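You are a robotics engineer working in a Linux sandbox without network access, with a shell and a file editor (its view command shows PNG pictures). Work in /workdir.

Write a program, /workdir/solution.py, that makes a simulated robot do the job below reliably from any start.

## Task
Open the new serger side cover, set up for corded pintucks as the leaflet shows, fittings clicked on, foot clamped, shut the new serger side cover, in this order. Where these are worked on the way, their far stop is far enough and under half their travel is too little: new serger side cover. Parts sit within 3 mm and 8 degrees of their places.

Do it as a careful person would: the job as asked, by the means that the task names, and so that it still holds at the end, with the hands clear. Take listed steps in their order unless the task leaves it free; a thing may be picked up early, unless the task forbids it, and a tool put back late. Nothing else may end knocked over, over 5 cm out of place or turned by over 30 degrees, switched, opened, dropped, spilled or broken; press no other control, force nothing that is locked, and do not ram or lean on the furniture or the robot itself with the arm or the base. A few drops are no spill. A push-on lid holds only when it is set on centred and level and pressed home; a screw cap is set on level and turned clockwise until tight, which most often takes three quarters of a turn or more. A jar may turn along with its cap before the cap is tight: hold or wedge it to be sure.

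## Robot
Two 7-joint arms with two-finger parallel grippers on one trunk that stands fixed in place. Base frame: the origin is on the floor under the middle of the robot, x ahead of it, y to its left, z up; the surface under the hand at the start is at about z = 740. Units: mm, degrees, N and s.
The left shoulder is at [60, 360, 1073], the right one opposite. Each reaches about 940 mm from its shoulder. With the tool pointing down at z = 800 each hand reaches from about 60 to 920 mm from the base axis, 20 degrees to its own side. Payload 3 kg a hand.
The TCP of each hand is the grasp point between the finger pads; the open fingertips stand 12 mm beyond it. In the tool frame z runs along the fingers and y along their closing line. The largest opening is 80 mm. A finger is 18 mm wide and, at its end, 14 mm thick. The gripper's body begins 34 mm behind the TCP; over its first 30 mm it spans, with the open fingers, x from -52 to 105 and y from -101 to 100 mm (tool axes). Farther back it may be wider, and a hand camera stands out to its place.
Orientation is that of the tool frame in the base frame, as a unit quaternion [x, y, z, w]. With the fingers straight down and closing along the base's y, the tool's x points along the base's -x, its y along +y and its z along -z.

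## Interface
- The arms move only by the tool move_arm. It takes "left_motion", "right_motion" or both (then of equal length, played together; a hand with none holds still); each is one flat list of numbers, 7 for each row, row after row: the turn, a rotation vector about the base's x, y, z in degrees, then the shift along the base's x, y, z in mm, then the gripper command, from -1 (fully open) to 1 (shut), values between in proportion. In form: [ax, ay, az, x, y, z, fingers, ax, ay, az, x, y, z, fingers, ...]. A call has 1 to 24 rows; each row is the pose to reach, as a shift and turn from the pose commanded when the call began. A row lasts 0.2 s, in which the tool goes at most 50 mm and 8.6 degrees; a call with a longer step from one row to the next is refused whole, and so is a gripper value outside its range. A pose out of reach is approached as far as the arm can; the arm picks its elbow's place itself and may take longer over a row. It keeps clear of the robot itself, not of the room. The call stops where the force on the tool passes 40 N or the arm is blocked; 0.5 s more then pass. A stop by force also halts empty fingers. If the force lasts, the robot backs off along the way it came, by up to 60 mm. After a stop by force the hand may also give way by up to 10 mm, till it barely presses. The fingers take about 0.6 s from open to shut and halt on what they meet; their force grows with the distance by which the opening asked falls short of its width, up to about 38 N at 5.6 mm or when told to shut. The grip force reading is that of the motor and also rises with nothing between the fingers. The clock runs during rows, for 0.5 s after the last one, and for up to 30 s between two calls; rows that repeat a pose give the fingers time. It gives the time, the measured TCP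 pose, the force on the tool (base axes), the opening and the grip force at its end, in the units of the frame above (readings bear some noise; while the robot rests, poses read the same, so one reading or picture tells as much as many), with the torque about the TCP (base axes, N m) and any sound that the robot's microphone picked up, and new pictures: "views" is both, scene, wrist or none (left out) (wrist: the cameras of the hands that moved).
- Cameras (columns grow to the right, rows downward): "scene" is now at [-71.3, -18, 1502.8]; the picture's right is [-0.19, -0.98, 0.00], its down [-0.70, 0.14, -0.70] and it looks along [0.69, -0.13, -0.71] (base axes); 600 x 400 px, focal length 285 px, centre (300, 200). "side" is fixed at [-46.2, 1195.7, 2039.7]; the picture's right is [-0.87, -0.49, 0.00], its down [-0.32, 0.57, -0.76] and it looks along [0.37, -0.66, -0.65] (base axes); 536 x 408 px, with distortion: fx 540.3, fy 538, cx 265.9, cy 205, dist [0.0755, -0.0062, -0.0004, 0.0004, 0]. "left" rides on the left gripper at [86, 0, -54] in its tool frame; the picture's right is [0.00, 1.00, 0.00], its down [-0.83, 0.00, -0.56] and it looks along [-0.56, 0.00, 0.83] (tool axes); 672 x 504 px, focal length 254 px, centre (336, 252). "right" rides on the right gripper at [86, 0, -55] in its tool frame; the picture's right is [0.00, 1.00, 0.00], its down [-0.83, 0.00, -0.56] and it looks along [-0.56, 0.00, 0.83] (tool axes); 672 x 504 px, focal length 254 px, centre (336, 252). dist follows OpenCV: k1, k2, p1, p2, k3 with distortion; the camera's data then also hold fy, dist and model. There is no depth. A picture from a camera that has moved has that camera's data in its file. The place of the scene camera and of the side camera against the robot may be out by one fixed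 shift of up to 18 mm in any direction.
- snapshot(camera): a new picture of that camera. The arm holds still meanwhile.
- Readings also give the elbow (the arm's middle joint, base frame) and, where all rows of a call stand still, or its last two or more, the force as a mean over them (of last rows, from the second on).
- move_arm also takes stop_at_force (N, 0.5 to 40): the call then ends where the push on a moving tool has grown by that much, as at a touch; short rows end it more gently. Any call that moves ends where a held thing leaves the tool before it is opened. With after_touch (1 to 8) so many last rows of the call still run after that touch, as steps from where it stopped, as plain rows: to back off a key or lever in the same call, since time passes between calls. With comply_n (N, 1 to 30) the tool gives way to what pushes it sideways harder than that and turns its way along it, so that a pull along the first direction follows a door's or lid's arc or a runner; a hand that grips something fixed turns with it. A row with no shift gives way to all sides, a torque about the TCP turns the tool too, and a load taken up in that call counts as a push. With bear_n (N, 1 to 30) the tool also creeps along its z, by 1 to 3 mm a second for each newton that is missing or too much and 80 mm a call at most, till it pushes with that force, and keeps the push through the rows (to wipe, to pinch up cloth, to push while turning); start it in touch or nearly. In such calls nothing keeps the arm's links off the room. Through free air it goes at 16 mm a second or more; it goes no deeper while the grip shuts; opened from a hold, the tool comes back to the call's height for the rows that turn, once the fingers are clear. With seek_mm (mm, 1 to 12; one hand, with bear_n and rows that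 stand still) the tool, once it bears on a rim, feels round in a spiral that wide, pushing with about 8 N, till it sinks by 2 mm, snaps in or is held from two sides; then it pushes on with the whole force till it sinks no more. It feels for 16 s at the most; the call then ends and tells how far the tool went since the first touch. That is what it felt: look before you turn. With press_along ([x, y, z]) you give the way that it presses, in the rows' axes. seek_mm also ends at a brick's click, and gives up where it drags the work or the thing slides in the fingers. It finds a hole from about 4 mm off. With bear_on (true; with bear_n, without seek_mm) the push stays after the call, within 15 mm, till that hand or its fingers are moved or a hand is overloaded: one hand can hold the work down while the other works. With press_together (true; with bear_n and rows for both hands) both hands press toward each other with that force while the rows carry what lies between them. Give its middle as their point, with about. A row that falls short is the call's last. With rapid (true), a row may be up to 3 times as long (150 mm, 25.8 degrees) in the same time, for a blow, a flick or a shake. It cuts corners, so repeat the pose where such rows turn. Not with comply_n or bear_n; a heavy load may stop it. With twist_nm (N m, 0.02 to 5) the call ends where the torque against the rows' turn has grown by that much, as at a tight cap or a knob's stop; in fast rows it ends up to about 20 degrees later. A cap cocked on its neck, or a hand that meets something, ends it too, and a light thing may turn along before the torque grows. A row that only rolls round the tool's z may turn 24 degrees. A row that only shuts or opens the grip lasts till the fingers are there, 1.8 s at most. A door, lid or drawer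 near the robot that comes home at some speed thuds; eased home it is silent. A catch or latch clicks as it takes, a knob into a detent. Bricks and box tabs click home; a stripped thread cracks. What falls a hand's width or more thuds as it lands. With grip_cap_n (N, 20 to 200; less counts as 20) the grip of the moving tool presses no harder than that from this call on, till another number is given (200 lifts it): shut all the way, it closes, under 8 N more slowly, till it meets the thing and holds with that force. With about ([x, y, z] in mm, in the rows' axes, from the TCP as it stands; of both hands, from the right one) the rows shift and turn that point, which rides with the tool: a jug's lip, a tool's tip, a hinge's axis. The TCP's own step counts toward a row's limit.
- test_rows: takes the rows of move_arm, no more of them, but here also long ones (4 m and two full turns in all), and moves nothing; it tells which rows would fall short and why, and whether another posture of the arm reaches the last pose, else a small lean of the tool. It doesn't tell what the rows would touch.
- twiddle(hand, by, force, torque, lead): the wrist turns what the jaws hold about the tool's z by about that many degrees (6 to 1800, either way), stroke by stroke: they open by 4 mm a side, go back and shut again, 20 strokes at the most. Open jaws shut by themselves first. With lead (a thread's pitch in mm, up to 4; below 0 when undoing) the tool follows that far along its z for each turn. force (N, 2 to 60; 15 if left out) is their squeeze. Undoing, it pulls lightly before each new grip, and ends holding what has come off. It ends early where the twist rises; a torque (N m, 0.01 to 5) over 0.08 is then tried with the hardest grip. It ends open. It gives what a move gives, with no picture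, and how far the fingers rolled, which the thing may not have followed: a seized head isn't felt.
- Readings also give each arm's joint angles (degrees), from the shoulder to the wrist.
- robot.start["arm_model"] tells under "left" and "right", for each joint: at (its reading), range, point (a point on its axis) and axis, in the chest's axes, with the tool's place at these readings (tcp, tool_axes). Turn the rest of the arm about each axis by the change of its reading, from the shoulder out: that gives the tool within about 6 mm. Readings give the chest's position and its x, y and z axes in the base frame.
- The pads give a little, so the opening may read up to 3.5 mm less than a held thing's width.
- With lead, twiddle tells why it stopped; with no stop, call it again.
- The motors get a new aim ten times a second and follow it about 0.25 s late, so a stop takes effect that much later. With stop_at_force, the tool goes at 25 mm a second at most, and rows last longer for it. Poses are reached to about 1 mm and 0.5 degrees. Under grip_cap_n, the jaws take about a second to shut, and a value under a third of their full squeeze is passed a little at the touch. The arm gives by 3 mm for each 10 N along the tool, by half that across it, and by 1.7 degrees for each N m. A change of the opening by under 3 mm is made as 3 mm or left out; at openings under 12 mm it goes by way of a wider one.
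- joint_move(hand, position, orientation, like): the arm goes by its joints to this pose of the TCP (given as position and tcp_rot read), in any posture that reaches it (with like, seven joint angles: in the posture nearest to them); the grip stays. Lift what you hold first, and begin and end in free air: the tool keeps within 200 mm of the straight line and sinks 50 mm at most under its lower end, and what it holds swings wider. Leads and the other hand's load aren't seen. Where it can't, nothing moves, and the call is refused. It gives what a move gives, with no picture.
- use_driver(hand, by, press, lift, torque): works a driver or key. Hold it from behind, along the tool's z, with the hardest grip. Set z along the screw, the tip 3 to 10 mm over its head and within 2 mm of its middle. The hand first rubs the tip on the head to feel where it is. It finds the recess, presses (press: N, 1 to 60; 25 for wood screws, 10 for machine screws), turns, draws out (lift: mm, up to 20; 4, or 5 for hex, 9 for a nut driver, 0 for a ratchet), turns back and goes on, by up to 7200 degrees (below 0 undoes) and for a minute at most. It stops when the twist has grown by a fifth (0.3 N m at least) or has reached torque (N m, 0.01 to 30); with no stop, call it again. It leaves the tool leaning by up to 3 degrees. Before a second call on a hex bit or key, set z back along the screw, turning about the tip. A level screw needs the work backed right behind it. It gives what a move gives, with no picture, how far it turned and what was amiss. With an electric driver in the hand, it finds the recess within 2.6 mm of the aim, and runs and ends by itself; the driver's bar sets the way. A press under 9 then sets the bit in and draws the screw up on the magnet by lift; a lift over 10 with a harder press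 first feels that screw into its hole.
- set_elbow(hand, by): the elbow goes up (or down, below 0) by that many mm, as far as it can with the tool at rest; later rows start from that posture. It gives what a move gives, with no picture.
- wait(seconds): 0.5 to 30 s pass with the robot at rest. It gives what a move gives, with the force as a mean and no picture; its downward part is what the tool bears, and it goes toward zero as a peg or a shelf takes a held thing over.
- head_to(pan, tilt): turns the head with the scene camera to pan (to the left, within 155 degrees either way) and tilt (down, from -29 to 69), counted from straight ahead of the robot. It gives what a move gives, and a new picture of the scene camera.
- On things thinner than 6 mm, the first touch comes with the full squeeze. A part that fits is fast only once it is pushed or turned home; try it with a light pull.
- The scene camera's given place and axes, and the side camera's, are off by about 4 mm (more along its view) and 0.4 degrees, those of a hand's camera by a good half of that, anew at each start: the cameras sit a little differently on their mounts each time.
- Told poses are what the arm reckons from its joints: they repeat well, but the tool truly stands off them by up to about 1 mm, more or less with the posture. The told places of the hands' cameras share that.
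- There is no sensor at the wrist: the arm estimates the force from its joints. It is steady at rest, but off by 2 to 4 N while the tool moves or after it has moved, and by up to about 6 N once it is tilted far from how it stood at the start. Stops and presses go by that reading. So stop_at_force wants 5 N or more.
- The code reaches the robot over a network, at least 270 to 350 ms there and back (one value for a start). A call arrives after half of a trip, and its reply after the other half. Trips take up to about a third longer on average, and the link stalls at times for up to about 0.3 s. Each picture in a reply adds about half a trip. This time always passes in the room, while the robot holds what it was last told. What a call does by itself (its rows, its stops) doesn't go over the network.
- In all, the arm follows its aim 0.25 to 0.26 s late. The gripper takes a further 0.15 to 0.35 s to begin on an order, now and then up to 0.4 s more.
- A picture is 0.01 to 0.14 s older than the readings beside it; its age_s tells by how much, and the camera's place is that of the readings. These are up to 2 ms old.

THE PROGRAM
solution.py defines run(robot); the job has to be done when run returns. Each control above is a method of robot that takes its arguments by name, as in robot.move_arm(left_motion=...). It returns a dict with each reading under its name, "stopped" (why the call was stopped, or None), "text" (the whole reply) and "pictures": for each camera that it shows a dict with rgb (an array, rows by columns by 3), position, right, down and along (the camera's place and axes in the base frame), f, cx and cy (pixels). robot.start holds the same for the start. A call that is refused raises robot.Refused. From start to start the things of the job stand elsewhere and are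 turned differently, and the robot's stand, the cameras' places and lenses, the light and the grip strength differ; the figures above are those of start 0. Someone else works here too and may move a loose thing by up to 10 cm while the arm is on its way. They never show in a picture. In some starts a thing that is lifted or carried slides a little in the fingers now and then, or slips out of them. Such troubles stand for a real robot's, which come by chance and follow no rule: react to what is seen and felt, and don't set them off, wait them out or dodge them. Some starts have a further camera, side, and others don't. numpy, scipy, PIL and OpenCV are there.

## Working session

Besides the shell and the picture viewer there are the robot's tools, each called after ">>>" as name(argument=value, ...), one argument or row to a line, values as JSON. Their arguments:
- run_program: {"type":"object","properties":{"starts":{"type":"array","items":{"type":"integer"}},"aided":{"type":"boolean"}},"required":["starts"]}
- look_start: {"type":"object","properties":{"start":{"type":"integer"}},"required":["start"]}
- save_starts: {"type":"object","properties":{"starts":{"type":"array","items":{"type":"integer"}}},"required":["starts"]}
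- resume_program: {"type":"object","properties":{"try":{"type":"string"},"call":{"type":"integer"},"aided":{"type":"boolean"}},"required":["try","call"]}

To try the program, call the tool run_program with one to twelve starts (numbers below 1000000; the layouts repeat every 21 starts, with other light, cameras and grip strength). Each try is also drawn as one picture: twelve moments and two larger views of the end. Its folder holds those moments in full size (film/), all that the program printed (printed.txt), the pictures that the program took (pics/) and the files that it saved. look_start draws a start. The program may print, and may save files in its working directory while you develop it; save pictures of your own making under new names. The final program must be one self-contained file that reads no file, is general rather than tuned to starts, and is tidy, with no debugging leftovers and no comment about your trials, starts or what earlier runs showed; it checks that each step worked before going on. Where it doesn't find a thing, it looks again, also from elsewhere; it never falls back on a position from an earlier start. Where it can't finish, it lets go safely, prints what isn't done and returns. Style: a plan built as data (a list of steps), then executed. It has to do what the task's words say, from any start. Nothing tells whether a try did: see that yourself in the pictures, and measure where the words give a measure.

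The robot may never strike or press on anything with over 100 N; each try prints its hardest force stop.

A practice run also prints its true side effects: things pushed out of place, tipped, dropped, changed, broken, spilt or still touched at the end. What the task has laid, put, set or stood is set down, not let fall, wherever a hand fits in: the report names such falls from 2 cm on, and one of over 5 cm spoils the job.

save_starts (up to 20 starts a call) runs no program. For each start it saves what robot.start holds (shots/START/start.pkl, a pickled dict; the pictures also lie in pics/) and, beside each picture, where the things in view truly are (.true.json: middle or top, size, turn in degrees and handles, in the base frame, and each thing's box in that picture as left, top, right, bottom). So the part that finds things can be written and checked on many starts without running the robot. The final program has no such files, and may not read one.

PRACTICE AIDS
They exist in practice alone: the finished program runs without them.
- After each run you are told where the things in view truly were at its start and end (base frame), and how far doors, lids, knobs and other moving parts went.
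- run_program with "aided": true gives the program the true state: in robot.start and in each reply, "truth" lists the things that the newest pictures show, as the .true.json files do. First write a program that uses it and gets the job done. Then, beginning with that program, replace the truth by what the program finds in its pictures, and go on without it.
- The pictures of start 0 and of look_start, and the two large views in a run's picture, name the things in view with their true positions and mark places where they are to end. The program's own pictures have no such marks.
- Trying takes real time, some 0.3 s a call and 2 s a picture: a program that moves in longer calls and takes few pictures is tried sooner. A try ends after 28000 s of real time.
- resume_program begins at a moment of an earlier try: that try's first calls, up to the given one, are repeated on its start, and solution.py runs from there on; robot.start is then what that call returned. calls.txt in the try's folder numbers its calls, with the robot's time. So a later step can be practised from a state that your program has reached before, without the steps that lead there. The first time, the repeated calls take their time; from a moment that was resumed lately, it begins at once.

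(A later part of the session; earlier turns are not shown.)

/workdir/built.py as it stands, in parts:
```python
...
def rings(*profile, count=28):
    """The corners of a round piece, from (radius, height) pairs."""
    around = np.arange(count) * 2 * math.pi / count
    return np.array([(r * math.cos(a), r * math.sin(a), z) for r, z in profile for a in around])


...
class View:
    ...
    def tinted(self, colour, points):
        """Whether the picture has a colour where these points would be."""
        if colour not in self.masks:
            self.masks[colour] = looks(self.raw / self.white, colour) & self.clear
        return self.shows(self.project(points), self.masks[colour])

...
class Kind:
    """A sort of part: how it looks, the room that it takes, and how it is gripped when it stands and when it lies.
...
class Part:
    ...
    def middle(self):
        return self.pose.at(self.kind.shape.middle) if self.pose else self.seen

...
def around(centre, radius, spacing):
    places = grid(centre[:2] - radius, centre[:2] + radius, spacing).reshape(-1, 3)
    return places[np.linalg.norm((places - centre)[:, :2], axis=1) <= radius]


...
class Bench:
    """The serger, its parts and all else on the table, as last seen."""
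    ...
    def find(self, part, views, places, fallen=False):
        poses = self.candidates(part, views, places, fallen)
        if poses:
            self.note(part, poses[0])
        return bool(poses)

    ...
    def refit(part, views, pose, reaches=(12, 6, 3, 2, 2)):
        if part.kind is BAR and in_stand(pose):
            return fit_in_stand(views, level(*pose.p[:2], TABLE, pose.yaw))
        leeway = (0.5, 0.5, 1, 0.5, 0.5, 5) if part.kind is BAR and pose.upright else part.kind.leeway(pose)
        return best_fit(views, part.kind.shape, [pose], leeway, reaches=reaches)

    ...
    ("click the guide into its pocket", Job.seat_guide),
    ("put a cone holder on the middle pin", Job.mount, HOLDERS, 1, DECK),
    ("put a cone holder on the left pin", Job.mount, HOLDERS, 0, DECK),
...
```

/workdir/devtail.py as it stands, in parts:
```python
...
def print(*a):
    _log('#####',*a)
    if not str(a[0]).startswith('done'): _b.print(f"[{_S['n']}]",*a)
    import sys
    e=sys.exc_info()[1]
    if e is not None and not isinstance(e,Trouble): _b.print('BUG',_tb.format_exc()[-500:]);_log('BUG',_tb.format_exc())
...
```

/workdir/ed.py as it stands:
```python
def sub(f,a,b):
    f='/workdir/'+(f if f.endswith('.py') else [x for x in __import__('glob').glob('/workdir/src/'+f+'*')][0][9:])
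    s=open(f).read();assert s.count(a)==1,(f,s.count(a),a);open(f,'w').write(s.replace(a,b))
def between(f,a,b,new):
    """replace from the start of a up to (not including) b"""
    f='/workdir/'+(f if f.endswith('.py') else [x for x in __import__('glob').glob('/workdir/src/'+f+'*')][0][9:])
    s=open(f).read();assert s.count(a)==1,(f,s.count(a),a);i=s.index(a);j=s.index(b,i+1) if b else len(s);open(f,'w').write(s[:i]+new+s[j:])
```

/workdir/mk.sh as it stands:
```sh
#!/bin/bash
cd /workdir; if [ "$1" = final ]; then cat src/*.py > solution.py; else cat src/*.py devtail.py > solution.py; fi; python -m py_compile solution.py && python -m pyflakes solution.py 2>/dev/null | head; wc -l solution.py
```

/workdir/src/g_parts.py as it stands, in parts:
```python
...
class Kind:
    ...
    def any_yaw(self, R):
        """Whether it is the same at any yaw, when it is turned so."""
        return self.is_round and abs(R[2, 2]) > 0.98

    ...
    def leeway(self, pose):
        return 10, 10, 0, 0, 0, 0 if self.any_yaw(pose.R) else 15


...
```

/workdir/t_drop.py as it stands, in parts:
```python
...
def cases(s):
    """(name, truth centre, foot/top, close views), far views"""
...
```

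View /workdir/runs/050_start44/film.png

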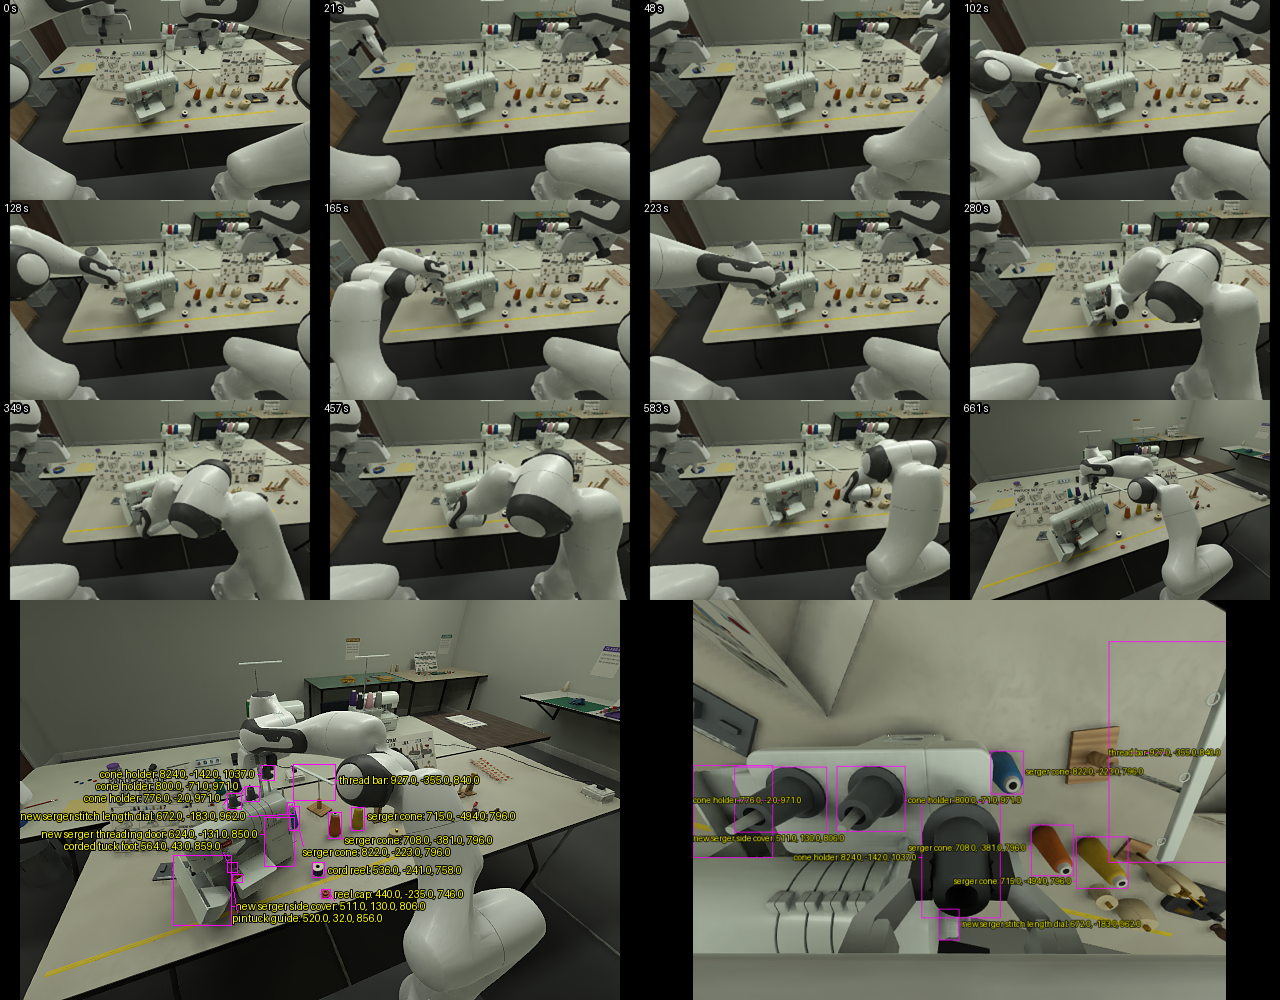

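```bash
cd /workdir && export OMP_NUM_THREADS=1; cat t_choose.py | head -40; cat t_drop.py | head -50; cat t_sim.py | head -70
```

```text
from t_fit import *
import time,built
from t_state import state,worst
def run_of(s): return sorted(glob.glob(f'runs/0[34]*_start{s}/state_*.b64'),key=lambda f:(f[5:8] not in('042','039','036','037'),f[5:8],-int(f.split('_')[-1][:-4])))
def bench_of(s):
    fs=run_of(s);last=fs[-1].split('/')[1];ns=sorted(int(f.split('_')[-1][:-4]) for f in fs if f.split('/')[1]==last)
    b=next(b for b in (state(last,n).bench for n in ns[1:]) if b.clutter)
    for k,p in truth(s):
        if k in('foot',) and b.parts[k].pose is None: b.parts[k].pose=p
    return b
H=('holder 1','holder 2','holder 3')
JOBS=[(('foot',),None,FOOT_READY),(('guide',),None,GUIDE_READY),(H,1,DECK),(H,0,DECK),(H,2,DECK),(('yellow cone',),1,DECK+4),(('orange cone',),0,DECK+4),(('blue cone',),2,DECK+4),(('reel',),3,DECK),(('cap',),3,DECK+36),(('bar',),None,None)]
def targets(b,names,pin,h):
    if pin is not None:
        seat=b.seat(pin,h);return [seat]+[seat.raised(8),seat.raised(17)]*(names==H)
    if h is not None: return [Spot([b.serger@h],('bed','cover top'),12)]
    return [Spot([b.serger@level(*MAST,MAST_TOP-35,90+a)],('mast',),55,0.03*abs(a)) for a in range(-180,180,20)]
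def tl(R): return math.copysign(math.degrees(math.acos(-R[2,2])),tilt_of(R))
def told(leg):
    _,p,a,c=leg;o=c.spot.offset
    return (f"{a.hand.side[0].upper()}{tl(a.pose.R):.0f}"+(f">{tl(c.pose.R):.0f}" if abs(tl(a.pose.R)-tl(c.pose.R))>1 else '')+f"({a.score:.0f}{'s'*(len(a.loaded)>1)},{c.score:.0f})"+(f'^{o.p[2]:.0f}' if o.p[2]>1 and o.R[2,2]>0.9999 else '')+(f'L{math.degrees(math.acos(o.R[2,2])):.0f}' if o.R[2,2]<0.9999 else '')).replace('(12,12)','')
def legs(rig,b,names,pin,h):
    T=targets(b,names,pin,h);out=[];parts=[b.parts[n] for n in names if b.parts[n].loose]
    for rep in range(5):
        try: leg=Chooser(b,(rig.right,rig.left)).next_leg(parts,T)
        except Trouble as t: out.append('!!');break
        leg.part.pose=leg.leave.place;done=leg.leave.spot in T
        out.append(('ASIDE' if leg.part not in parts else '')+told(leg)+('' if done else '@'+leg.leave.spot.ground[0][0]+'u'*(not leg.part.pose.upright))+(f'a{leg.leave.spot.cost/.03:.0f}' if done and h is None else ''))
        if done: leg.part.loose=False;return '+'.join(out)
    parts[0].pose,parts[0].loose=T[0].poses[0],False
    return '+'.join(out)
if __name__=='__main__':
  for s in map(int,sys.argv[1:]):
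    rig=Rig(Fake(s));b=bench_of(s);line=[];t0=time.time()
    for k,job in enumerate(JOBS):
        if k==2: b.cover=55;b.parts['foot'].pose=b.serger@FOOT_SEAT;b.parts['guide'].pose=b.serger@GUIDE_SEAT
        line.append(job[0][0][:3]+':'+legs(rig,b,*job))
    print(s,' '.join(line),f'{time.time()-t0:.0f}s',flush=True)
from t_state import *
import re
def cases(s):
    """(name, truth centre, foot/top, close views), far views"""
    rig,V,F,_=load(f'042_start{s}');out=[];far=[];stage=0
    for l in open(f'runs/042_start{s}/log.txt'):
        m=re.match(r'\[(\d+) ',l)
        if not m: continue
        n=int(m.group(1))
        if 'DROPPED' in l or (stage==0 and 'skip' in l): far=[]
        if 'CLOSE' in l: stage=1
        if 'TRUTH' in l:
            t=eval(l[l.index('('):l.rindex(')')+1]);out.append((t[0],vec(*t[1]),t[4],[]))
        if '  look ' in l: (out[-1][3] if stage else far).append(V[n])
    return rig,F,out,far,V
def crop(v,p,half,size=200):
    c=v.project(p);s=size/2/half
    return cv2.warpAffine(np.uint8(np.clip(v.raw/v.white*220,0,255)),np.array([[s,0,-(c[0]-half)*s],[0,s,-(c[1]-half)*s]]),(size,size),flags=cv2.INTER_CUBIC)
def sheet(ims,cols,f='v/a.png'):
    ims=ims+[0*ims[0]]*(-len(ims)%cols)
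    Image.fromarray(np.vstack([np.hstack(ims[i:i+cols]) for i in range(0,len(ims),cols)])).save(f)
if __name__=='__main__':
    ims=[]
    for s in (2,12,7,13):
        rig,F,out,far,V=cases(s)
        for name,c,ft,vs in out:
            odd=ft[0] not in(740,750,756) or name in('corded tuck foot','pintuck guide') or name=='reel cap' and s!=2 or name=='thread bar' and c[2]<800
            if odd and not (name=='pintuck guide' and s==2):
                near=sorted((v for v in far if v.shows(v.project(c))),key=lambda v:np.linalg.norm(v.pose.p-c))[:1]
                for v in (vs[:1]+near)[:1+(name[:4] in('cord','pint','thre') and name!='cord reel')]:
                    r={'serger cone':85,'thread bar':230}.get(name,45)
                    im=crop(v,c,min(r*254/np.linalg.norm(v.pose.p-c),250),180);cv2.putText(im,f'{s} {v.name} {name[-6:]}',(2,12),0,0.4,(255,0,0));ims.append(im)
    sheet(ims,7);print(len(ims))
"""kinematic Monte Carlo of fallen parts: t_sim.py seed0 seed1 [names]"""
from t_choose import *
import built
LOG=[]
def play(h,poses,**k):
    for P in sweep([h.aim,*poses],25,8)[1:]:
        r=h.chain.follow([P],h.joints)
        if not len(r): h.rig.halt='out of reach';h.aim=h.pose;LOG.append('REACH');return False
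        h.joints=r[0,0];h.pose=h.aim=P
    h.rig.halt=None
    if h.opening>0: h.gap=h.opening
    return True
def hop(h,s): h.joints=s.posture;h.pose=h.aim=s.pose;return True
def close_on(w,h,what,gap): h.opening=0;h.gap=gap
def touch(h,goal,*a): h.go(goal);return 0.0
Hand.play,Hand.hop,Hand.look,Hand.touch,Hand.press=play,hop,lambda h:None,touch,lambda h:True
Worker.close_on=close_on;Worker.review=lambda w,v:v;Bench.measure=lambda *a,**k:True;Hold.check=lambda h:None
Worker.inspect=lambda w,p:None;Worker.search=lambda w:None
Worker.set_down=lambda w,goal,*a:(w.hold.hand.go(goal),0.0)[1]
_nl=Chooser.next_leg
def nl(c,parts,T):
    leg=_nl(c,parts,T);LOG.append(('ASIDE' if leg.part not in parts else '')+told(leg)+('' if leg.leave.spot in T else '@'+leg.leave.spot.ground[0][0]+'u'*(not leg.leave.place.upright)));return leg
Chooser.next_leg=nl
def job_at(s,k,b=None):
    j=Job(Fake(s));b=j.bench=bench_of(s);j.parts=b.parts;j.first_views=[1]
    for h in (j.left,j.right): h.pose=h.aim=h.home;h.joints=h.rest
    for i,(names,pin,h) in enumerate(JOBS[:k]):
        p=b.parts[names[i-2] if names==H else names[0]];p.pose=targets(b,names,pin,h)[0].poses[0];p.loose=i<2
    if k>=2:
        b.cover=55
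        for n,q in (('foot',FOOT_SEAT),('guide',GUIDE_SEAT)): b.parts[n].pose=b.serger@q;b.parts[n].loose=False
    return j
def fall(j,k,rng):
    b=j.bench;names,pin,h=JOBS[k];p=b.parts[names[k-2] if names==H else names[0]];kind=p.kind
    a,c=p.middle(),targets(b,names,pin,h)[0].poses[0].p;solids=b.solids(p.name,'table')
    R=np.eye(3) if rng.random()<0.4 and kind is not BAR else kind.falls[rng.integers(len(kind.falls)) if rng.random()<0.5 else 0]
    aim=a+(c-a)*np.clip(rng.uniform(-0.2,1),0,1)
    for t in range(500):
        q=(aim+rng.normal(0,55+t/3,3))*(1,1,0);z=b.floor_at(q+1200*Z)
        if z>TABLE and (rng.random()<0.6 or b.floor_at(q+1200*Z+(15,15,0))!=z or b.floor_at(q+1200*Z-(15,15,0))!=z or kind is BAR): continue
        pose=kind.resting(turn(Z,rng.uniform(0,360))@R,q+z*Z)
        if q[0]>b.serger.p[0]-150 and clearance(solids,carried(kind.balls,pose.shifted(1.5*Z)))>0.5: break
    p.pose=pose;return p
def action(j,k):
    names,pin,h=JOBS[k]
    if pin is not None: return (Job.mount,names,pin,h,names==('cap',))
    return (Job.lay,names[0],h) if h is not None else (Job.turn_bar,)
def case(seed,ks=None):
    rng=np.random.default_rng(seed);s=int(rng.integers(21));k=int(rng.choice(ks or range(11)));j=job_at(s,k);p=fall(j,k,rng)
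    if JOBS[k][0]==H:
        for n in H:
            if n!=p.name: j.parts[n].loose=False
    return j,s,k,p
if __name__=='__main__':
    built.TRIES=3;built.print=lambda t:t.startswith('trouble') and LOG.append('{'+t.split(': ')[-1][:34]+'}')
    ks=[int(x) for x in sys.argv[2].split(',')] if sys.argv[2:] and sys.argv[2]!='-' else None
    for seed in eval(sys.argv[1]):
        j,s,k,p=case(seed,ks);LOG.clear();t=time.time();F=j.bench.serger
        head=f"{seed} s{s} {p.name} {np.round(F.local(p.middle())).astype(int).tolist()} L{math.degrees(math.acos(p.pose.R[2,2])):.0f}"
        ok=built.carry_out(j,'',*action(j,k))
        print('ok  ' if ok else 'FAIL',head,' '.join(x for i,x in enumerate(LOG) if x not in LOG[:i] or x[0]!='{'),f'{time.time()-t:.0f}s',flush=True)
```

```bash
cd /workdir && export OMP_NUM_THREADS=1 && python -c "import dev" && (timeout 560 python t_choose.py 0 1 2 3 4 5 6 7 8 9 10 > /tmp/ch_a.txt 2>&1 & timeout 560 python t_choose.py 11 12 13 14 15 16 17 18 19 20 > /tmp/ch_b.txt 2>&1; wait); cat /tmp/ch_a.txt /tmp/ch_b.txt | cut -c1-260
```

```text
0 foo:L35(9,7) gui:L30(12,11) hol:R10 hol:R10 hol:R40(6s,11) yel:R0 ora:R0 blu:R0 ree:R-60(12,6) cap:R10(12,11) bar:R-90>90a60 16s
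1 foo:L35(8,7) gui:L30(12,11) hol:R10 hol:R10 hol:R10 yel:R0 ora:R10 blu:R40(12s,12) ree:R-60(12,6) cap:R10(12,11) bar:R-90a0 16s
2 foo:L35(8,7) gui:L30(3,11) hol:R40(12,11)^17 hol:R-10(12,11) hol:R-10(12,7) yel:R-50(12,9) ora:R-20 blu:R30 ree:R-60(12,6) cap:R10(12,11) bar:R-90(11,11)a0 51s
3 foo:L30(9,5) gui:L30(12,11) hol:R10 hol:R10 hol:R10 yel:R0 ora:R0 blu:R20(11s,12) ree:R-60(12s,6) cap:R10(12,11) bar:R90>-90a0 16s
4 foo:L30(9,5) gui:L30(12,11) hol:R10 hol:R10 hol:ASIDER0@t+R30(12s,12) yel:R0 ora:R0 blu:R0 ree:R-60(12,6) cap:R10(12,11) bar:R-90>90a40 17s
5 foo:L30(9,5) gui:L30(12,11) hol:R10 hol:R10 hol:R10 yel:R0 ora:R0 blu:R10 ree:R-60(12,6) cap:R10(12,11) bar:R-89a0 20s
6 foo:L35(9,7) gui:L30(12,11) hol:R10 hol:R10 hol:R10 yel:R0 ora:R0 blu:R50(12s,12) ree:R-60(12s,6) cap:R10(12,11) bar:R-90>90(7,12)a40 14s
7 foo:L35(8,7) gui:L30(12,11) hol:R10 hol:R10 hol:R10 yel:R0 ora:R0 blu:R40(12s,12) ree:R-60(12,6) cap:R10(12,11) bar:R-90>90a60 14s
8 foo:L30(9,5) gui:L30(12,11) hol:R10 hol:R10 hol:R10 yel:R0 ora:R0 blu:R0 ree:R-60(12,6) cap:R10(12,11) bar:R-90(8,8)a0 19s
9 foo:L35(8,7) gui:L30(12,11) hol:L-30 hol:R-10 hol:R-50(7s,12) yel:R50(12,10) ora:R10 blu:R10 ree:R-60(12,6) cap:R10(12,11) bar:R-90>90a40 32s
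10 foo:L30(9,5) gui:L30(12,11) hol:R10 hol:R10 hol:R10 yel:R0 ora:R0 blu:R0 ree:R-60(12,6) cap:R10(12,11) bar:R-90>90(8,12)a40 18s
11 foo:L35(9,7) gui:L30(12,11) hol:R10 hol:R10 hol:R30(12s,12) yel:R0 ora:R0 blu:R0 ree:R-60(12,6) cap:R10(12,11) bar:R-90>90a40 14s
12 foo:L30(9,5) gui:L30(7,11) hol:R10 hol:R10 hol:R10 yel:R0 ora:R0 blu:R20(12s,12) ree:R-60(12,6) cap:R10(12,11) bar:R90>-90a0 14s
13 foo:L35(8,7) gui:L30(12,11) hol:R0@b+L40(12,11)^17 hol:R10@b+L-30(11,11) hol:R-40(12,11)^17 yel:R0@b+L50 ora:R-50 blu:R50 ree:R-20(12,4) cap:R10(12,11) bar:R-90(11,11)a0 79s
14 foo:L20(7,12)@b+L30(12,6) gui:L30(12,11) hol:L30 hol:R-10 hol:R10(12,8) yel:R50(12,10) ora:R10 blu:R30(12s,12) ree:R-60(12,6) cap:R10(12,11) bar:R-89>90(9,12)a20 34s
15 foo:L35(8,7) gui:L30(12,11) hol:L20 hol:R-10 hol:R0(12,11) yel:R50(12,10) ora:R10 blu:R10 ree:R-60(12s,6) cap:R10(12,11) bar:R-90>90a80 28s
16 foo:L30(9,5) gui:L30(12,11) hol:R10 hol:R10 hol:R10 yel:R0 ora:R0 blu:R0 ree:R-60(12s,6) cap:R10(12,11) bar:R-90a0 19s
17 foo:L35(9,7) gui:L30(12,11) hol:R30(12,4) hol:R-10 hol:R30(12,4) yel:R50 ora:R20 blu:R40(12s,11) ree:R-20(12,4) cap:R10(12,11) bar:R-90>90a60 49s
18 foo:L35(9,7) gui:L30(12,11) hol:L20(11,12) hol:R-10 hol:R-50 yel:R50(12,10) ora:R10 blu:R40(10s,12) ree:R-60(12,6) cap:R10(12,11) bar:R-90a0 24s
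19 foo:L30(9,5) gui:L30(12,11) hol:R10 hol:R10 hol:ASIDER20@t+R20(12s,12) yel:R0 ora:R0 blu:R20 ree:R-60(12s,6) cap:R10(12,11) bar:R-90a0 48s
20 foo:L35(8,7) gui:L30(12,11) hol:R10 hol:R10 hol:R10(11s,12) yel:R0 ora:R0 blu:R0 ree:R-60(12s,6) cap:R10(12,11) bar:R-90>90a20 15s
```

```bash
cd /workdir && export OMP_NUM_THREADS=1 && cat > t_lie.py <<'EOF'
from t_drop import *
import built
NAME={'cone holder':'holder 1','cord reel':'reel','reel cap':'cap','corded tuck foot':'foot','pintuck guide':'guide','thread bar':'bar'}
new=Kind.leeway
def old(self,pose): return (10, 10, 0, 0, 0, 0 if self.is_round else 15) if pose.upright else (10, 10, 2, 3, 3, 15)
for s in map(int,sys.argv[1:]):
    rig,F,out,far,V=cases(s)
    for name,c,ft,vs in out:
        if not vs or name=='thread bar': continue
        b=Bench();b.serger=F
        key=NAME.get(name) or max(('orange','yellow','blue'),key=lambda k:sum(v.tinted(k,c+rings((10,0),count=6)).sum() for v in vs))+' cone'
        p=b.parts[key];res=[]
        for f in (old,new):
            Kind.leeway=f;p.pose=None
            ok=b.find(p,vs,around(c+(8,-6,0),130,3),True)
            res.append(f"{np.round(p.middle()-c,1).tolist()} lean {math.degrees(math.acos(p.pose.R[2,2])):.0f} sup {b.refit(p,vs,p.pose,(2,))[0]:.2f}" if ok else 'NONE')
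        if res[0]!=res[1]: print(s,key,len(vs),*res,sep=' | ',flush=True)
EOF
(python t_lie.py 2 12 > /tmp/l_a.txt 2>&1 & python t_lie.py 7 13 > /tmp/l_b.txt 2>&1; wait); cat /tmp/l_a.txt /tmp/l_b.txt
```

```text
2 | yellow cone | 2 | [4.0, -1.9, -0.6] lean 97 sup 0.90 | [3.6, -1.8, -0.7] lean 96 sup 0.91
2 | reel | 2 | [1.0, -0.7, 0.7] lean 90 sup 0.89 | [1.1, -0.7, 1.0] lean 90 sup 0.82
12 | orange cone | 2 | [-2.2, -1.9, 1.1] lean 96 sup 0.73 | [-3.0, -2.7, -0.7] lean 96 sup 0.96
12 | blue cone | 1 | [0.9, 4.1, -1.9] lean 103 sup 0.69 | [-2.6, 0.1, -0.7] lean 96 sup 0.85
7 | reel | 2 | [1.3, -1.1, 0.9] lean 91 sup 0.79 | [1.3, -0.7, 0.0] lean 90 sup 0.60
7 | guide | 2 | [0.4, -0.1, -0.2] lean 125 sup 0.93 | [0.5, -0.2, 0.0] lean 122 sup 0.91
13 | foot | 2 | [1.2, -0.7, 0.3] lean 90 sup 0.83 | [1.1, -0.6, 0.3] lean 90 sup 0.86
13 | orange cone | 2 | [2.7, 2.6, 0.6] lean 97 sup 0.96 | [3.8, 2.7, -0.7] lean 96 sup 0.74
```

```bash
cd /workdir && export OMP_NUM_THREADS=1 && python - <<'EOF'
from ed import *
sub('g_','''        return 10, 10, 0, 0, 0, 0 if self.any_yaw(pose.R) else 15
''','''        return (10, 10, 0, 0, 0, 0 if self.is_round else 15) if pose.upright else (10, 10, 0.12, 0.2, 0.2, 15)
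''')
EOF
python -c "import dev"; (python t_lie.py 2 12 > /tmp/l_a.txt 2>&1 & python t_lie.py 7 13 > /tmp/l_b.txt 2>&1; wait); cat /tmp/l_a.txt /tmp/l_b.txt; cat t_bar.py | head -30
```

```text
2 | yellow cone | 2 | [4.0, -1.9, -0.6] lean 97 sup 0.90 | [3.8, -1.8, -0.7] lean 96 sup 0.92
2 | reel | 2 | [1.0, -0.7, 0.7] lean 90 sup 0.89 | [1.1, -0.8, 0.9] lean 90 sup 0.87
12 | orange cone | 2 | [-2.2, -1.9, 1.1] lean 96 sup 0.73 | [-2.3, -2.2, 0.2] lean 95 sup 0.82
12 | blue cone | 1 | [0.9, 4.1, -1.9] lean 103 sup 0.69 | [-2.8, -0.3, -0.3] lean 96 sup 0.87
7 | reel | 2 | [1.3, -1.1, 0.9] lean 91 sup 0.79 | [1.3, -0.7, 0.1] lean 90 sup 0.66
7 | guide | 2 | [0.4, -0.1, -0.2] lean 125 sup 0.93 | [0.5, -0.2, 0.1] lean 122 sup 0.92
13 | foot | 2 | [1.2, -0.7, 0.3] lean 90 sup 0.83 | [1.2, -0.7, 0.3] lean 90 sup 0.85
13 | orange cone | 2 | [2.7, 2.6, 0.6] lean 97 sup 0.96 | [2.8, 2.2, -0.0] lean 96 sup 0.87
from t_choose import *
def done_bench(s):
    b=bench_of(s);b.cover=55
    for n,(pin,h) in {'holder 1':(0,DECK),'holder 2':(1,DECK),'holder 3':(2,DECK),'orange cone':(0,DECK+4),'yellow cone':(1,DECK+4),'blue cone':(2,DECK+4),'reel':(3,DECK),'cap':(3,DECK+36)}.items():
        b.parts[n].pose=b.serger@level(*PINS[pin],h);b.parts[n].loose=False
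    return b
if __name__=='__main__':
  for s in map(int,sys.argv[1:]):
    rig=Rig(Fake(s));b=done_bench(s);t0=time.time();bar=b.parts['bar']
    masts=[Spot(b.serger@level(*MAST,MAST_TOP-35,90+by),('mast',),57) for by in sorted(range(-180,180,20),key=abs)]
    try:
        take,leave=Chooser(b,(rig.right,rig.left)).fixed_carry(bar,[(g,m) for m in masts for g in BAR_GRASPS])
        g=bar.pose.inverse()@take.pose
        print(s,take.hand.side,'x',round(g.p[0]),'angle',round(heading(g.R[:,2])),'yup',round(g.R[2,1]),'az',round(heading(take.pose.R[:,2])),round(heading(leave.pose.R[:,2])),'yawerr',round(wrapped(leave.spot.pose.yaw-110)),round(take.score),round(leave.score),f'{time.time()-t0:.0f}s',flush=True)
    except Trouble as t: print(s,t)
```

```bash
cd /workdir && python - <<'EOF'
from ed import *
sub('g_','(10, 10, 0.12, 0.2, 0.2, 15)','(10, 10, 0.2, 0.4, 0.4, 15)')
EOF
./mk.sh; rm -rf /tmp/src_051; cp -r src /tmp/src_051
```

```text
2540 solution.py
```

>>> run_program(
  starts=[44,48,49,51,54],
  aided=true,
)

```text
start 44: the program ran to its end; ended at 1335 s after 591 calls; force stops 0; side effects: none; picture: runs/051_start44/film.png
truly, at the start (base frame, mm): new serger side cover middle [529.0, 81.0, 809.0], turned to -0.0 degrees (shut 0.0, open 55.0); corded tuck foot middle [741.0, 295.0, 764.0], turned -105.0 degrees; cone holder middle [636.0, -294.0, 762.0], turned -71.0 degrees; serger cone middle [708.0, -381.0, 796.0], turned -90.0 degrees; cone holder middle [631.0, -380.0, 762.0], turned -81.0 degrees; serger cone middle [715.0, -494.0, 796.0], turned -101.0 degrees; cone holder middle [558.0, -476.0, 762.0], turned -114.0 degrees; serger cone middle [822.0, -223.0, 796.0], turned -102.0 degrees; cord reel middle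 [536.0, -241.0, 758.0], turned -83.0 degrees; pintuck guide middle [731.0, 245.0, 763.0], turned -105.0 degrees; reel cap middle [440.0, -235.0, 746.0], turned -88.0 degrees; thread bar middle [927.0, -355.0, 840.0], turned -154.0 degrees; new serger hem selector middle [621.0, -132.0, 964.0], slid to -0.0 (shut 0.0, open 14.0); new serger stitch length dial middle [672.0, -183.0, 962.0], turned to 90.0 degrees (shut 0.0, open 180.0); new serger speed slider middle [576.0, 0.0, 959.0], slid to 0.0 (shut 0.0, open 20.0); new serger presser foot lever middle [541.0, 148.0, 912.0], turned to 0.0 degrees (shut 0.0, open 50.0)
truly, at the end (base frame, mm): new serger side cover middle [529.0, 81.0, 809.0], turned to 0.0 degrees (shut 0.0, open 55.0); corded tuck foot middle [563.0, 44.0, 859.0], turned -69.0 degrees; serger cone middle [776.0, -1.0, 1009.0], turned 131.0 degrees; cone holder middle [821.0, -143.0, 971.0], turned 144.0 degrees; serger cone middle [801.0, -69.0, 1009.0], turned -99.0 degrees; cone holder middle [800.0, -70.0, 971.0], turned 157.0 degrees; serger cone middle [821.0, -143.0, 1009.0], turned -117.0 degrees; cord reel middle [736.0, -180.0, 967.0], turned 86.0 degrees; pintuck guide middle [520.0, 32.0, 856.0], turned -71.0 degrees; reel cap middle [736.0, -180.0, 991.0], turned -57.0 degrees; thread bar middle [737.0, -72.0, 1198.0], turned -71.0 degrees; new serger presser foot lever middle [546.0, 150.0, 900.0], turned to 50.0 degrees (shut 0.0, open 50.0)
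truly, parts that move: new serger side cover turns from 0 (shut) to 55 (open) degrees: -0 at the start, -0 to 55 on the way, 0 at the end; new serger hem selector slides from 0 (shut) to 14 (open) mm: -0 at the start, -0 to -0 on the way, -0 at the end; new serger stitch length dial turns from 0 (shut) to 180 (open) degrees: 90 at the start, 90 to 90 on the way, 90 at the end; new serger speed slider slides from 0 (shut) to 20 (open) mm: 0 at the start, 0 to 0 on the way, 0 at the end; new serger presser foot lever turns from 0 (shut) to 50 (open) degrees: 0 at the start, 0 to 50 on the way, 50 at the end; new serger threading door turns from 0 (shut) to 85 (open) degrees: -0 at the start, -0 to -0 on the way, -0 at the end; new serger needle bar slides from 0 (shut) to 14 (open) mm: -0 at the start, -0 to -0 on the way, -0 at the end; new serger presser bar slides from 0 (shut) to 7 (open) mm: 0 at the start, 0 to 6.5 on the way, 6.5 at the end
[258] trouble: put a cone holder on the left pin: what was gripped has slipped out of the fingers
calls 591 cpu 221

start 48: the program ran to its end; ended at 1060 s after 514 calls; force stops 0; side effects: none; picture: runs/051_start48/film.png
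truly, at the start (base frame, mm): new serger side cover middle [479.0, -69.0, 809.0], turned to -0.0 degrees (shut 0.0, open 55.0); corded tuck foot middle [497.0, 116.0, 764.0], turned -94.0 degrees; cone holder middle [528.0, -418.0, 762.0], turned -112.0 degrees; serger cone middle [670.0, -543.0, 796.0], turned -94.0 degrees; cone holder middle [588.0, -512.0, 762.0], turned -108.0 degrees; serger cone middle [795.0, -599.0, 796.0], turned -98.0 degrees; cone holder middle [594.0, -627.0, 762.0], turned -73.0 degrees; serger cone middle [693.0, -384.0, 796.0], turned -57.0 degrees; cord reel middle [530.0, -296.0, 758.0], turned -109.0 degrees; pintuck guide middle [497.0, 64.0, 763.0], turned -94.0 degrees; reel cap middle [609.0, -435.0, 746.0], turned -91.0 degrees; thread bar middle [850.0, -486.0, 840.0], turned 165.0 degrees; new serger speed slider middle [526.0, -150.0, 959.0], slid to 0.0 (shut 0.0, open 20.0); new serger presser foot lever middle [491.0, -2.0, 912.0], turned to 0.0 degrees (shut 0.0, open 50.0); new serger presser bar middle [550.0, -93.0, 898.0], slid to 0.0 (shut 0.0, open 7.0); new serger needle bar middle [515.0, -106.0, 891.0], slid to -0.0 (shut 0.0, open 14.0)
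truly, at the end (base frame, mm): new serger side cover middle [479.0, -69.0, 809.0], turned to 0.0 degrees (shut 0.0, open 55.0); corded tuck foot middle [514.0, -107.0, 859.0], turned -69.0 degrees; cone holder middle [771.0, -294.0, 971.0], turned -37.0 degrees; serger cone middle [725.0, -154.0, 1009.0], turned -94.0 degrees; cone holder middle [725.0, -153.0, 971.0], turned 112.0 degrees; serger cone middle [750.0, -221.0, 1009.0], turned -77.0 degrees; cone holder middle [750.0, -221.0, 971.0], turned 127.0 degrees; serger cone middle [771.0, -294.0, 1009.0], turned -57.0 degrees; cord reel middle [685.0, -330.0, 967.0], turned -50.0 degrees; pintuck guide middle [470.0, -118.0, 856.0], turned -70.0 degrees; reel cap middle [685.0, -330.0, 991.0], turned -61.0 degrees; thread bar middle [686.0, -222.0, 1198.0], turned -70.0 degrees; new serger hem selector middle [571.0, -282.0, 964.0], slid to -0.0 (shut 0.0, open 14.0); new serger stitch length dial middle [622.0, -333.0, 962.0], turned to 90.0 degrees (shut 0.0, open 180.0); new serger speed slider middle [526.0, -150.0, 959.0], slid to 0.0 (shut 0.0, open 20.0)
truly, parts that move: new serger side cover turns from 0 (shut) to 55 (open) degrees: -0 at the start, -0 to 55 on the way, 0 at the end; new serger speed slider slides from 0 (shut) to 20 (open) mm: 0 at the start, 0 to 0 on the way, 0 at the end; new serger presser foot lever turns from 0 (shut) to 50 (open) degrees: 0 at the start, 0 to 50 on the way, 50 at the end; new serger presser bar slides from 0 (shut) to 7 (open) mm: 0 at the start, 0 to 6.6 on the way, 6.5 at the end; new serger needle bar slides from 0 (shut) to 14 (open) mm: -0 at the start, -0 to -0 on the way, -0 at the end; new serger hem selector slides from 0 (shut) to 14 (open) mm: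 -0 at the start, -0 to -0 on the way, -0 at the end; new serger stitch length dial turns from 0 (shut) to 180 (open) degrees: 90 at the start, 90 to 90 on the way, 90 at the end; new serger threading door turns from 0 (shut) to 85 (open) degrees: -0 at the start, -0 to -0 on the way, -0 at the end
calls 514 cpu 105

start 49: the program ran to its end; ended at 1011 s after 487 calls; force stops 0; side effects: none; picture: runs/051_start49/film.png
truly, at the start (base frame, mm): new serger side cover middle [479.0, 31.0, 809.0], turned to -0.0 degrees (shut 0.0, open 55.0); corded tuck foot middle [566.0, 386.0, 764.0], turned -89.0 degrees; cone holder middle [676.0, -360.0, 762.0], turned -59.0 degrees; serger cone middle [790.0, -412.0, 796.0], turned -62.0 degrees; cone holder middle [591.0, -374.0, 762.0], turned -62.0 degrees; serger cone middle [670.0, -514.0, 796.0], turned -119.0 degrees; cone holder middle [582.0, -512.0, 762.0], turned -110.0 degrees; serger cone middle [563.0, -252.0, 796.0], turned -120.0 degrees; cord reel middle [482.0, -341.0, 758.0], turned -79.0 degrees; pintuck guide middle [571.0, 335.0, 763.0], turned -89.0 degrees; reel cap middle [401.0, -334.0, 746.0], turned -79.0 degrees; thread bar middle [854.0, -284.0, 840.0], turned 176.0 degrees; new serger hem selector middle [571.0, -182.0, 964.0], slid to -0.0 (shut 0.0, open 14.0); new serger stitch length dial middle [622.0, -233.0, 962.0], turned to 90.0 degrees (shut 0.0, open 180.0); new serger presser foot lever middle [491.0, 98.0, 912.0], turned to 0.0 degrees (shut 0.0, open 50.0); new serger speed slider middle [526.0, -50.0, 959.0], slid to 0.0 (shut 0.0, open 20.0)
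truly, at the end (base frame, mm): new serger side cover middle [479.0, 31.0, 809.0], turned to 0.0 degrees (shut 0.0, open 55.0); corded tuck foot middle [513.0, -6.0, 859.0], turned -71.0 degrees; cone holder middle [725.0, -53.0, 971.0], turned 152.0 degrees; serger cone middle [724.0, -53.0, 1009.0], turned -63.0 degrees; cone holder middle [771.0, -194.0, 971.0], turned 8.0 degrees; serger cone middle [749.0, -121.0, 1009.0], turned -99.0 degrees; cone holder middle [750.0, -121.0, 971.0], turned 95.0 degrees; serger cone middle [771.0, -194.0, 1009.0], turned -105.0 degrees; cord reel middle [685.0, -230.0, 967.0], turned 96.0 degrees; pintuck guide middle [470.0, -18.0, 856.0], turned -70.0 degrees; reel cap middle [685.0, -230.0, 991.0], turned -58.0 degrees; thread bar middle [687.0, -122.0, 1198.0], turned -71.0 degrees; new serger stitch length dial middle [622.0, -233.0, 962.0], turned to 90.0 degrees (shut 0.0, open 180.0); new serger hem selector middle [571.0, -182.0, 964.0], slid to -0.0 (shut 0.0, open 14.0)
truly, parts that move: new serger side cover turns from 0 (shut) to 55 (open) degrees: -0 at the start, -0 to 55 on the way, 0 at the end; new serger hem selector slides from 0 (shut) to 14 (open) mm: -0 at the start, -0 to -0 on the way, -0 at the end; new serger stitch length dial turns from 0 (shut) to 180 (open) degrees: 90 at the start, 90 to 90 on the way, 90 at the end; new serger presser foot lever turns from 0 (shut) to 50 (open) degrees: 0 at the start, 0 to 50 on the way, 50 at the end; new serger speed slider slides from 0 (shut) to 20 (open) mm: 0 at the start, 0 to 0 on the way, 0 at the end; new serger threading door turns from 0 (shut) to 85 (open) degrees: -0 at the start, -0 to -0 on the way, -0 at the end; new serger needle bar slides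 from 0 (shut) to 14 (open) mm: -0 at the start, -0 to -0 on the way, -0 at the end; new serger presser bar slides from 0 (shut) to 7 (open) mm: 0 at the start, 0 to 6.6 on the way, 6.5 at the end
calls 487 cpu 106

start 51: the program ran to its end; ended at 1273 s after 614 calls; force stops 0; side effects: none; picture: runs/051_start51/film.png
truly, at the start (base frame, mm): new serger side cover middle [479.0, 131.0, 809.0], turned to -0.0 degrees (shut 0.0, open 55.0); corded tuck foot middle [605.0, 420.0, 764.0], turned -90.0 degrees; cone holder middle [612.0, -165.0, 762.0], turned -122.0 degrees; serger cone middle [773.0, -327.0, 796.0], turned -70.0 degrees; cone holder middle [575.0, -318.0, 762.0], turned -74.0 degrees; serger cone middle [660.0, -354.0, 796.0], turned -104.0 degrees; cone holder middle [541.0, -441.0, 762.0], turned -68.0 degrees; serger cone middle [712.0, -222.0, 796.0], turned -65.0 degrees; cord reel middle [514.0, -173.0, 758.0], turned -119.0 degrees; pintuck guide middle [609.0, 369.0, 763.0], turned -90.0 degrees; reel cap middle [515.0, -240.0, 746.0], turned -102.0 degrees; thread bar middle [902.0, -188.0, 840.0], turned -171.0 degrees; new serger hem selector middle [571.0, -82.0, 964.0], slid to -0.0 (shut 0.0, open 14.0); new serger stitch length dial middle [622.0, -133.0, 962.0], turned to 90.0 degrees (shut 0.0, open 180.0); new serger speed slider middle [526.0, 50.0, 959.0], slid to 0.0 (shut 0.0, open 20.0); new serger presser foot lever middle [491.0, 198.0, 912.0], turned to 0.0 degrees (shut 0.0, open 50.0)
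truly, at the end (base frame, mm): new serger side cover middle [461.0, 179.0, 806.0], turned to 55.0 degrees (shut 0.0, open 55.0); corded tuck foot middle [514.0, 93.0, 859.0], turned -70.0 degrees; cone holder middle [772.0, -93.0, 971.0], turned -73.0 degrees; serger cone middle [724.0, 46.0, 1009.0], turned -65.0 degrees; cone holder middle [750.0, -20.0, 971.0], turned -153.0 degrees; serger cone middle [751.0, -21.0, 1009.0], turned 145.0 degrees; cone holder middle [726.0, 48.0, 971.0], turned 117.0 degrees; serger cone middle [771.0, -95.0, 1009.0], turned -40.0 degrees; cord reel middle [685.0, -130.0, 967.0], turned 0.0 degrees; pintuck guide middle [471.0, 82.0, 856.0], turned -72.0 degrees; reel cap middle [685.0, -130.0, 991.0], turned -72.0 degrees; thread bar middle [686.0, -22.0, 1199.0], turned -70.0 degrees; new serger presser foot lever middle [496.0, 200.0, 900.0], turned to 50.0 degrees (shut 0.0, open 50.0)
truly, parts that move: new serger side cover turns from 0 (shut) to 55 (open) degrees: -0 at the start, -0 to 55 on the way, 55 at the end; new serger hem selector slides from 0 (shut) to 14 (open) mm: -0 at the start, -0 to -0 on the way, -0 at the end; new serger stitch length dial turns from 0 (shut) to 180 (open) degrees: 90 at the start, 90 to 90 on the way, 90 at the end; new serger speed slider slides from 0 (shut) to 20 (open) mm: 0 at the start, 0 to 0 on the way, 0 at the end; new serger presser foot lever turns from 0 (shut) to 50 (open) degrees: 0 at the start, 0 to 50 on the way, 50 at the end; new serger presser bar slides from 0 (shut) to 7 (open) mm: 0 at the start, 0 to 6.6 on the way, 6.5 at the end; new serger needle bar slides from 0 (shut) to 14 (open) mm: -0 at the start, -0 to -0 on the way, -0 at the end; new serger looper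 cover turns from 0 (shut) to 80 (open) degrees: 0 at the start, 0 to 0 on the way, 0 at the end
[384] trouble: put the cord reel on the front pin: what was gripped has slipped out of the fingers
[555] trouble: click the bar home: the thread bar hasn't snapped in
[563] trouble: click the bar home: the thread bar hasn't snapped in
[571] trouble: click the bar home: the thread bar hasn't snapped in
[579] trouble: click the bar home: the thread bar hasn't snapped in
[587] trouble: click the bar home: the thread bar hasn't snapped in
[595] trouble: click the bar home: the thread bar hasn't snapped in
[603] trouble: click the bar home: the thread bar hasn't snapped in
[611] trouble: click the bar home: the thread bar hasn't snapped in
[614] not done: click the bar home; shut the side cover; take the hands clear
calls 614 cpu 158

start 54: the program ran to its end; ended at 2198 s after 969 calls; force stops 0; side effects: tuck reel on the floor; picture: runs/051_start54/film.png
truly, at the start (base frame, mm): new serger side cover middle [429.0, -19.0, 809.0], turned to -0.0 degrees (shut 0.0, open 55.0); corded tuck foot middle [525.0, 162.0, 764.0], turned -118.0 degrees; cone holder middle [461.0, -367.0, 762.0], turned -116.0 degrees; serger cone middle [717.0, -449.0, 796.0], turned -79.0 degrees; cone holder middle [622.0, -493.0, 762.0], turned -116.0 degrees; serger cone middle [653.0, -603.0, 796.0], turned -91.0 degrees; cone holder middle [531.0, -463.0, 762.0], turned -82.0 degrees; serger cone middle [617.0, -362.0, 796.0], turned -103.0 degrees; cord reel middle [466.0, -256.0, 758.0], turned -67.0 degrees; pintuck guide middle [505.0, 115.0, 763.0], turned -118.0 degrees; reel cap middle [447.0, -440.0, 746.0], turned -67.0 degrees; thread bar middle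 [800.0, -324.0, 840.0], turned -159.0 degrees; new serger stitch length dial middle [572.0, -283.0, 962.0], turned to 90.0 degrees (shut 0.0, open 180.0); new serger hem selector middle [521.0, -232.0, 964.0], slid to -0.0 (shut 0.0, open 14.0); new serger speed slider middle [476.0, -100.0, 959.0], slid to 0.0 (shut 0.0, open 20.0); new serger presser foot lever middle [441.0, 48.0, 912.0], turned to 0.0 degrees (shut 0.0, open 50.0)
truly, at the end (base frame, mm): new serger side cover middle [411.0, 29.0, 806.0], turned to 54.8 degrees (shut 0.0, open 55.0); corded tuck foot middle [463.0, -56.0, 859.0], turned -69.0 degrees; cone holder middle [721.0, -244.0, 971.0], turned -40.0 degrees; serger cone middle [675.0, -103.0, 1009.0], turned -79.0 degrees; cone holder middle [675.0, -102.0, 971.0], turned 89.0 degrees; serger cone middle [700.0, -170.0, 1009.0], turned -61.0 degrees; cone holder middle [700.0, -170.0, 971.0], turned 28.0 degrees; serger cone middle [721.0, -244.0, 1009.0], turned -73.0 degrees; cord reel middle [-252.0, 95.0, 21.0], turned 12.0 degrees; pintuck guide middle [420.0, -68.0, 856.0], turned -70.0 degrees; reel cap middle [447.0, -440.0, 746.0], turned -67.0 degrees; thread bar middle [800.0, -324.0, 840.0], turned -159.0 degrees; new serger stitch length dial middle [572.0, -283.0, 962.0], turned to 90.0 degrees (shut 0.0, open 180.0); new serger hem selector middle [521.0, -232.0, 964.0], slid to -0.0 (shut 0.0, open 14.0)
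truly, parts that move: new serger side cover turns from 0 (shut) to 55 (open) degrees: -0 at the start, -0 to 55 on the way, 54.8 at the end; new serger stitch length dial turns from 0 (shut) to 180 (open) degrees: 90 at the start, 90 to 90 on the way, 90 at the end; new serger hem selector slides from 0 (shut) to 14 (open) mm: -0 at the start, -0 to -0 on the way, -0 at the end; new serger speed slider slides from 0 (shut) to 20 (open) mm: 0 at the start, 0 to 0 on the way, 0 at the end; new serger presser foot lever turns from 0 (shut) to 50 (open) degrees: 0 at the start, 0 to 50 on the way, 50 at the end; new serger threading door turns from 0 (shut) to 85 (open) degrees: -0 at the start, -0 to -0 on the way, -0 at the end; new serger presser bar slides from 0 (shut) to 7 (open) mm: 0 at the start, 0 to 6.5 on the way, 6.5 at the end; new serger needle bar slides from 0 (shut) to 14 (open) mm: -0 at the start, -0 to -0 on the way, -0 at the end
[361] trouble: put the cord reel on the front pin: what was gripped has slipped out of the fingers
[446] trouble: put the cord reel on the front pin: the reel isn't to be seen
[532] trouble: put the cord reel on the front pin: the reel isn't to be seen
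[617] trouble: put the cord reel on the front pin: the reel isn't to be seen
[705] trouble: put the cord reel on the front pin: the reel isn't to be seen
[791] trouble: put the cord reel on the front pin: the reel isn't to be seen
[877] trouble: put the cord reel on the front pin: the reel isn't to be seen
[964] trouble: put the cord reel on the front pin: the reel isn't to be seen
[969] not done: put the cord reel on the front pin; click the cap on over the reel; stand the thread bar in the mast; turn the bar's long arm to the left; click the bar home; shut the side cover; take the hands clear
calls 969 cpu 378
```

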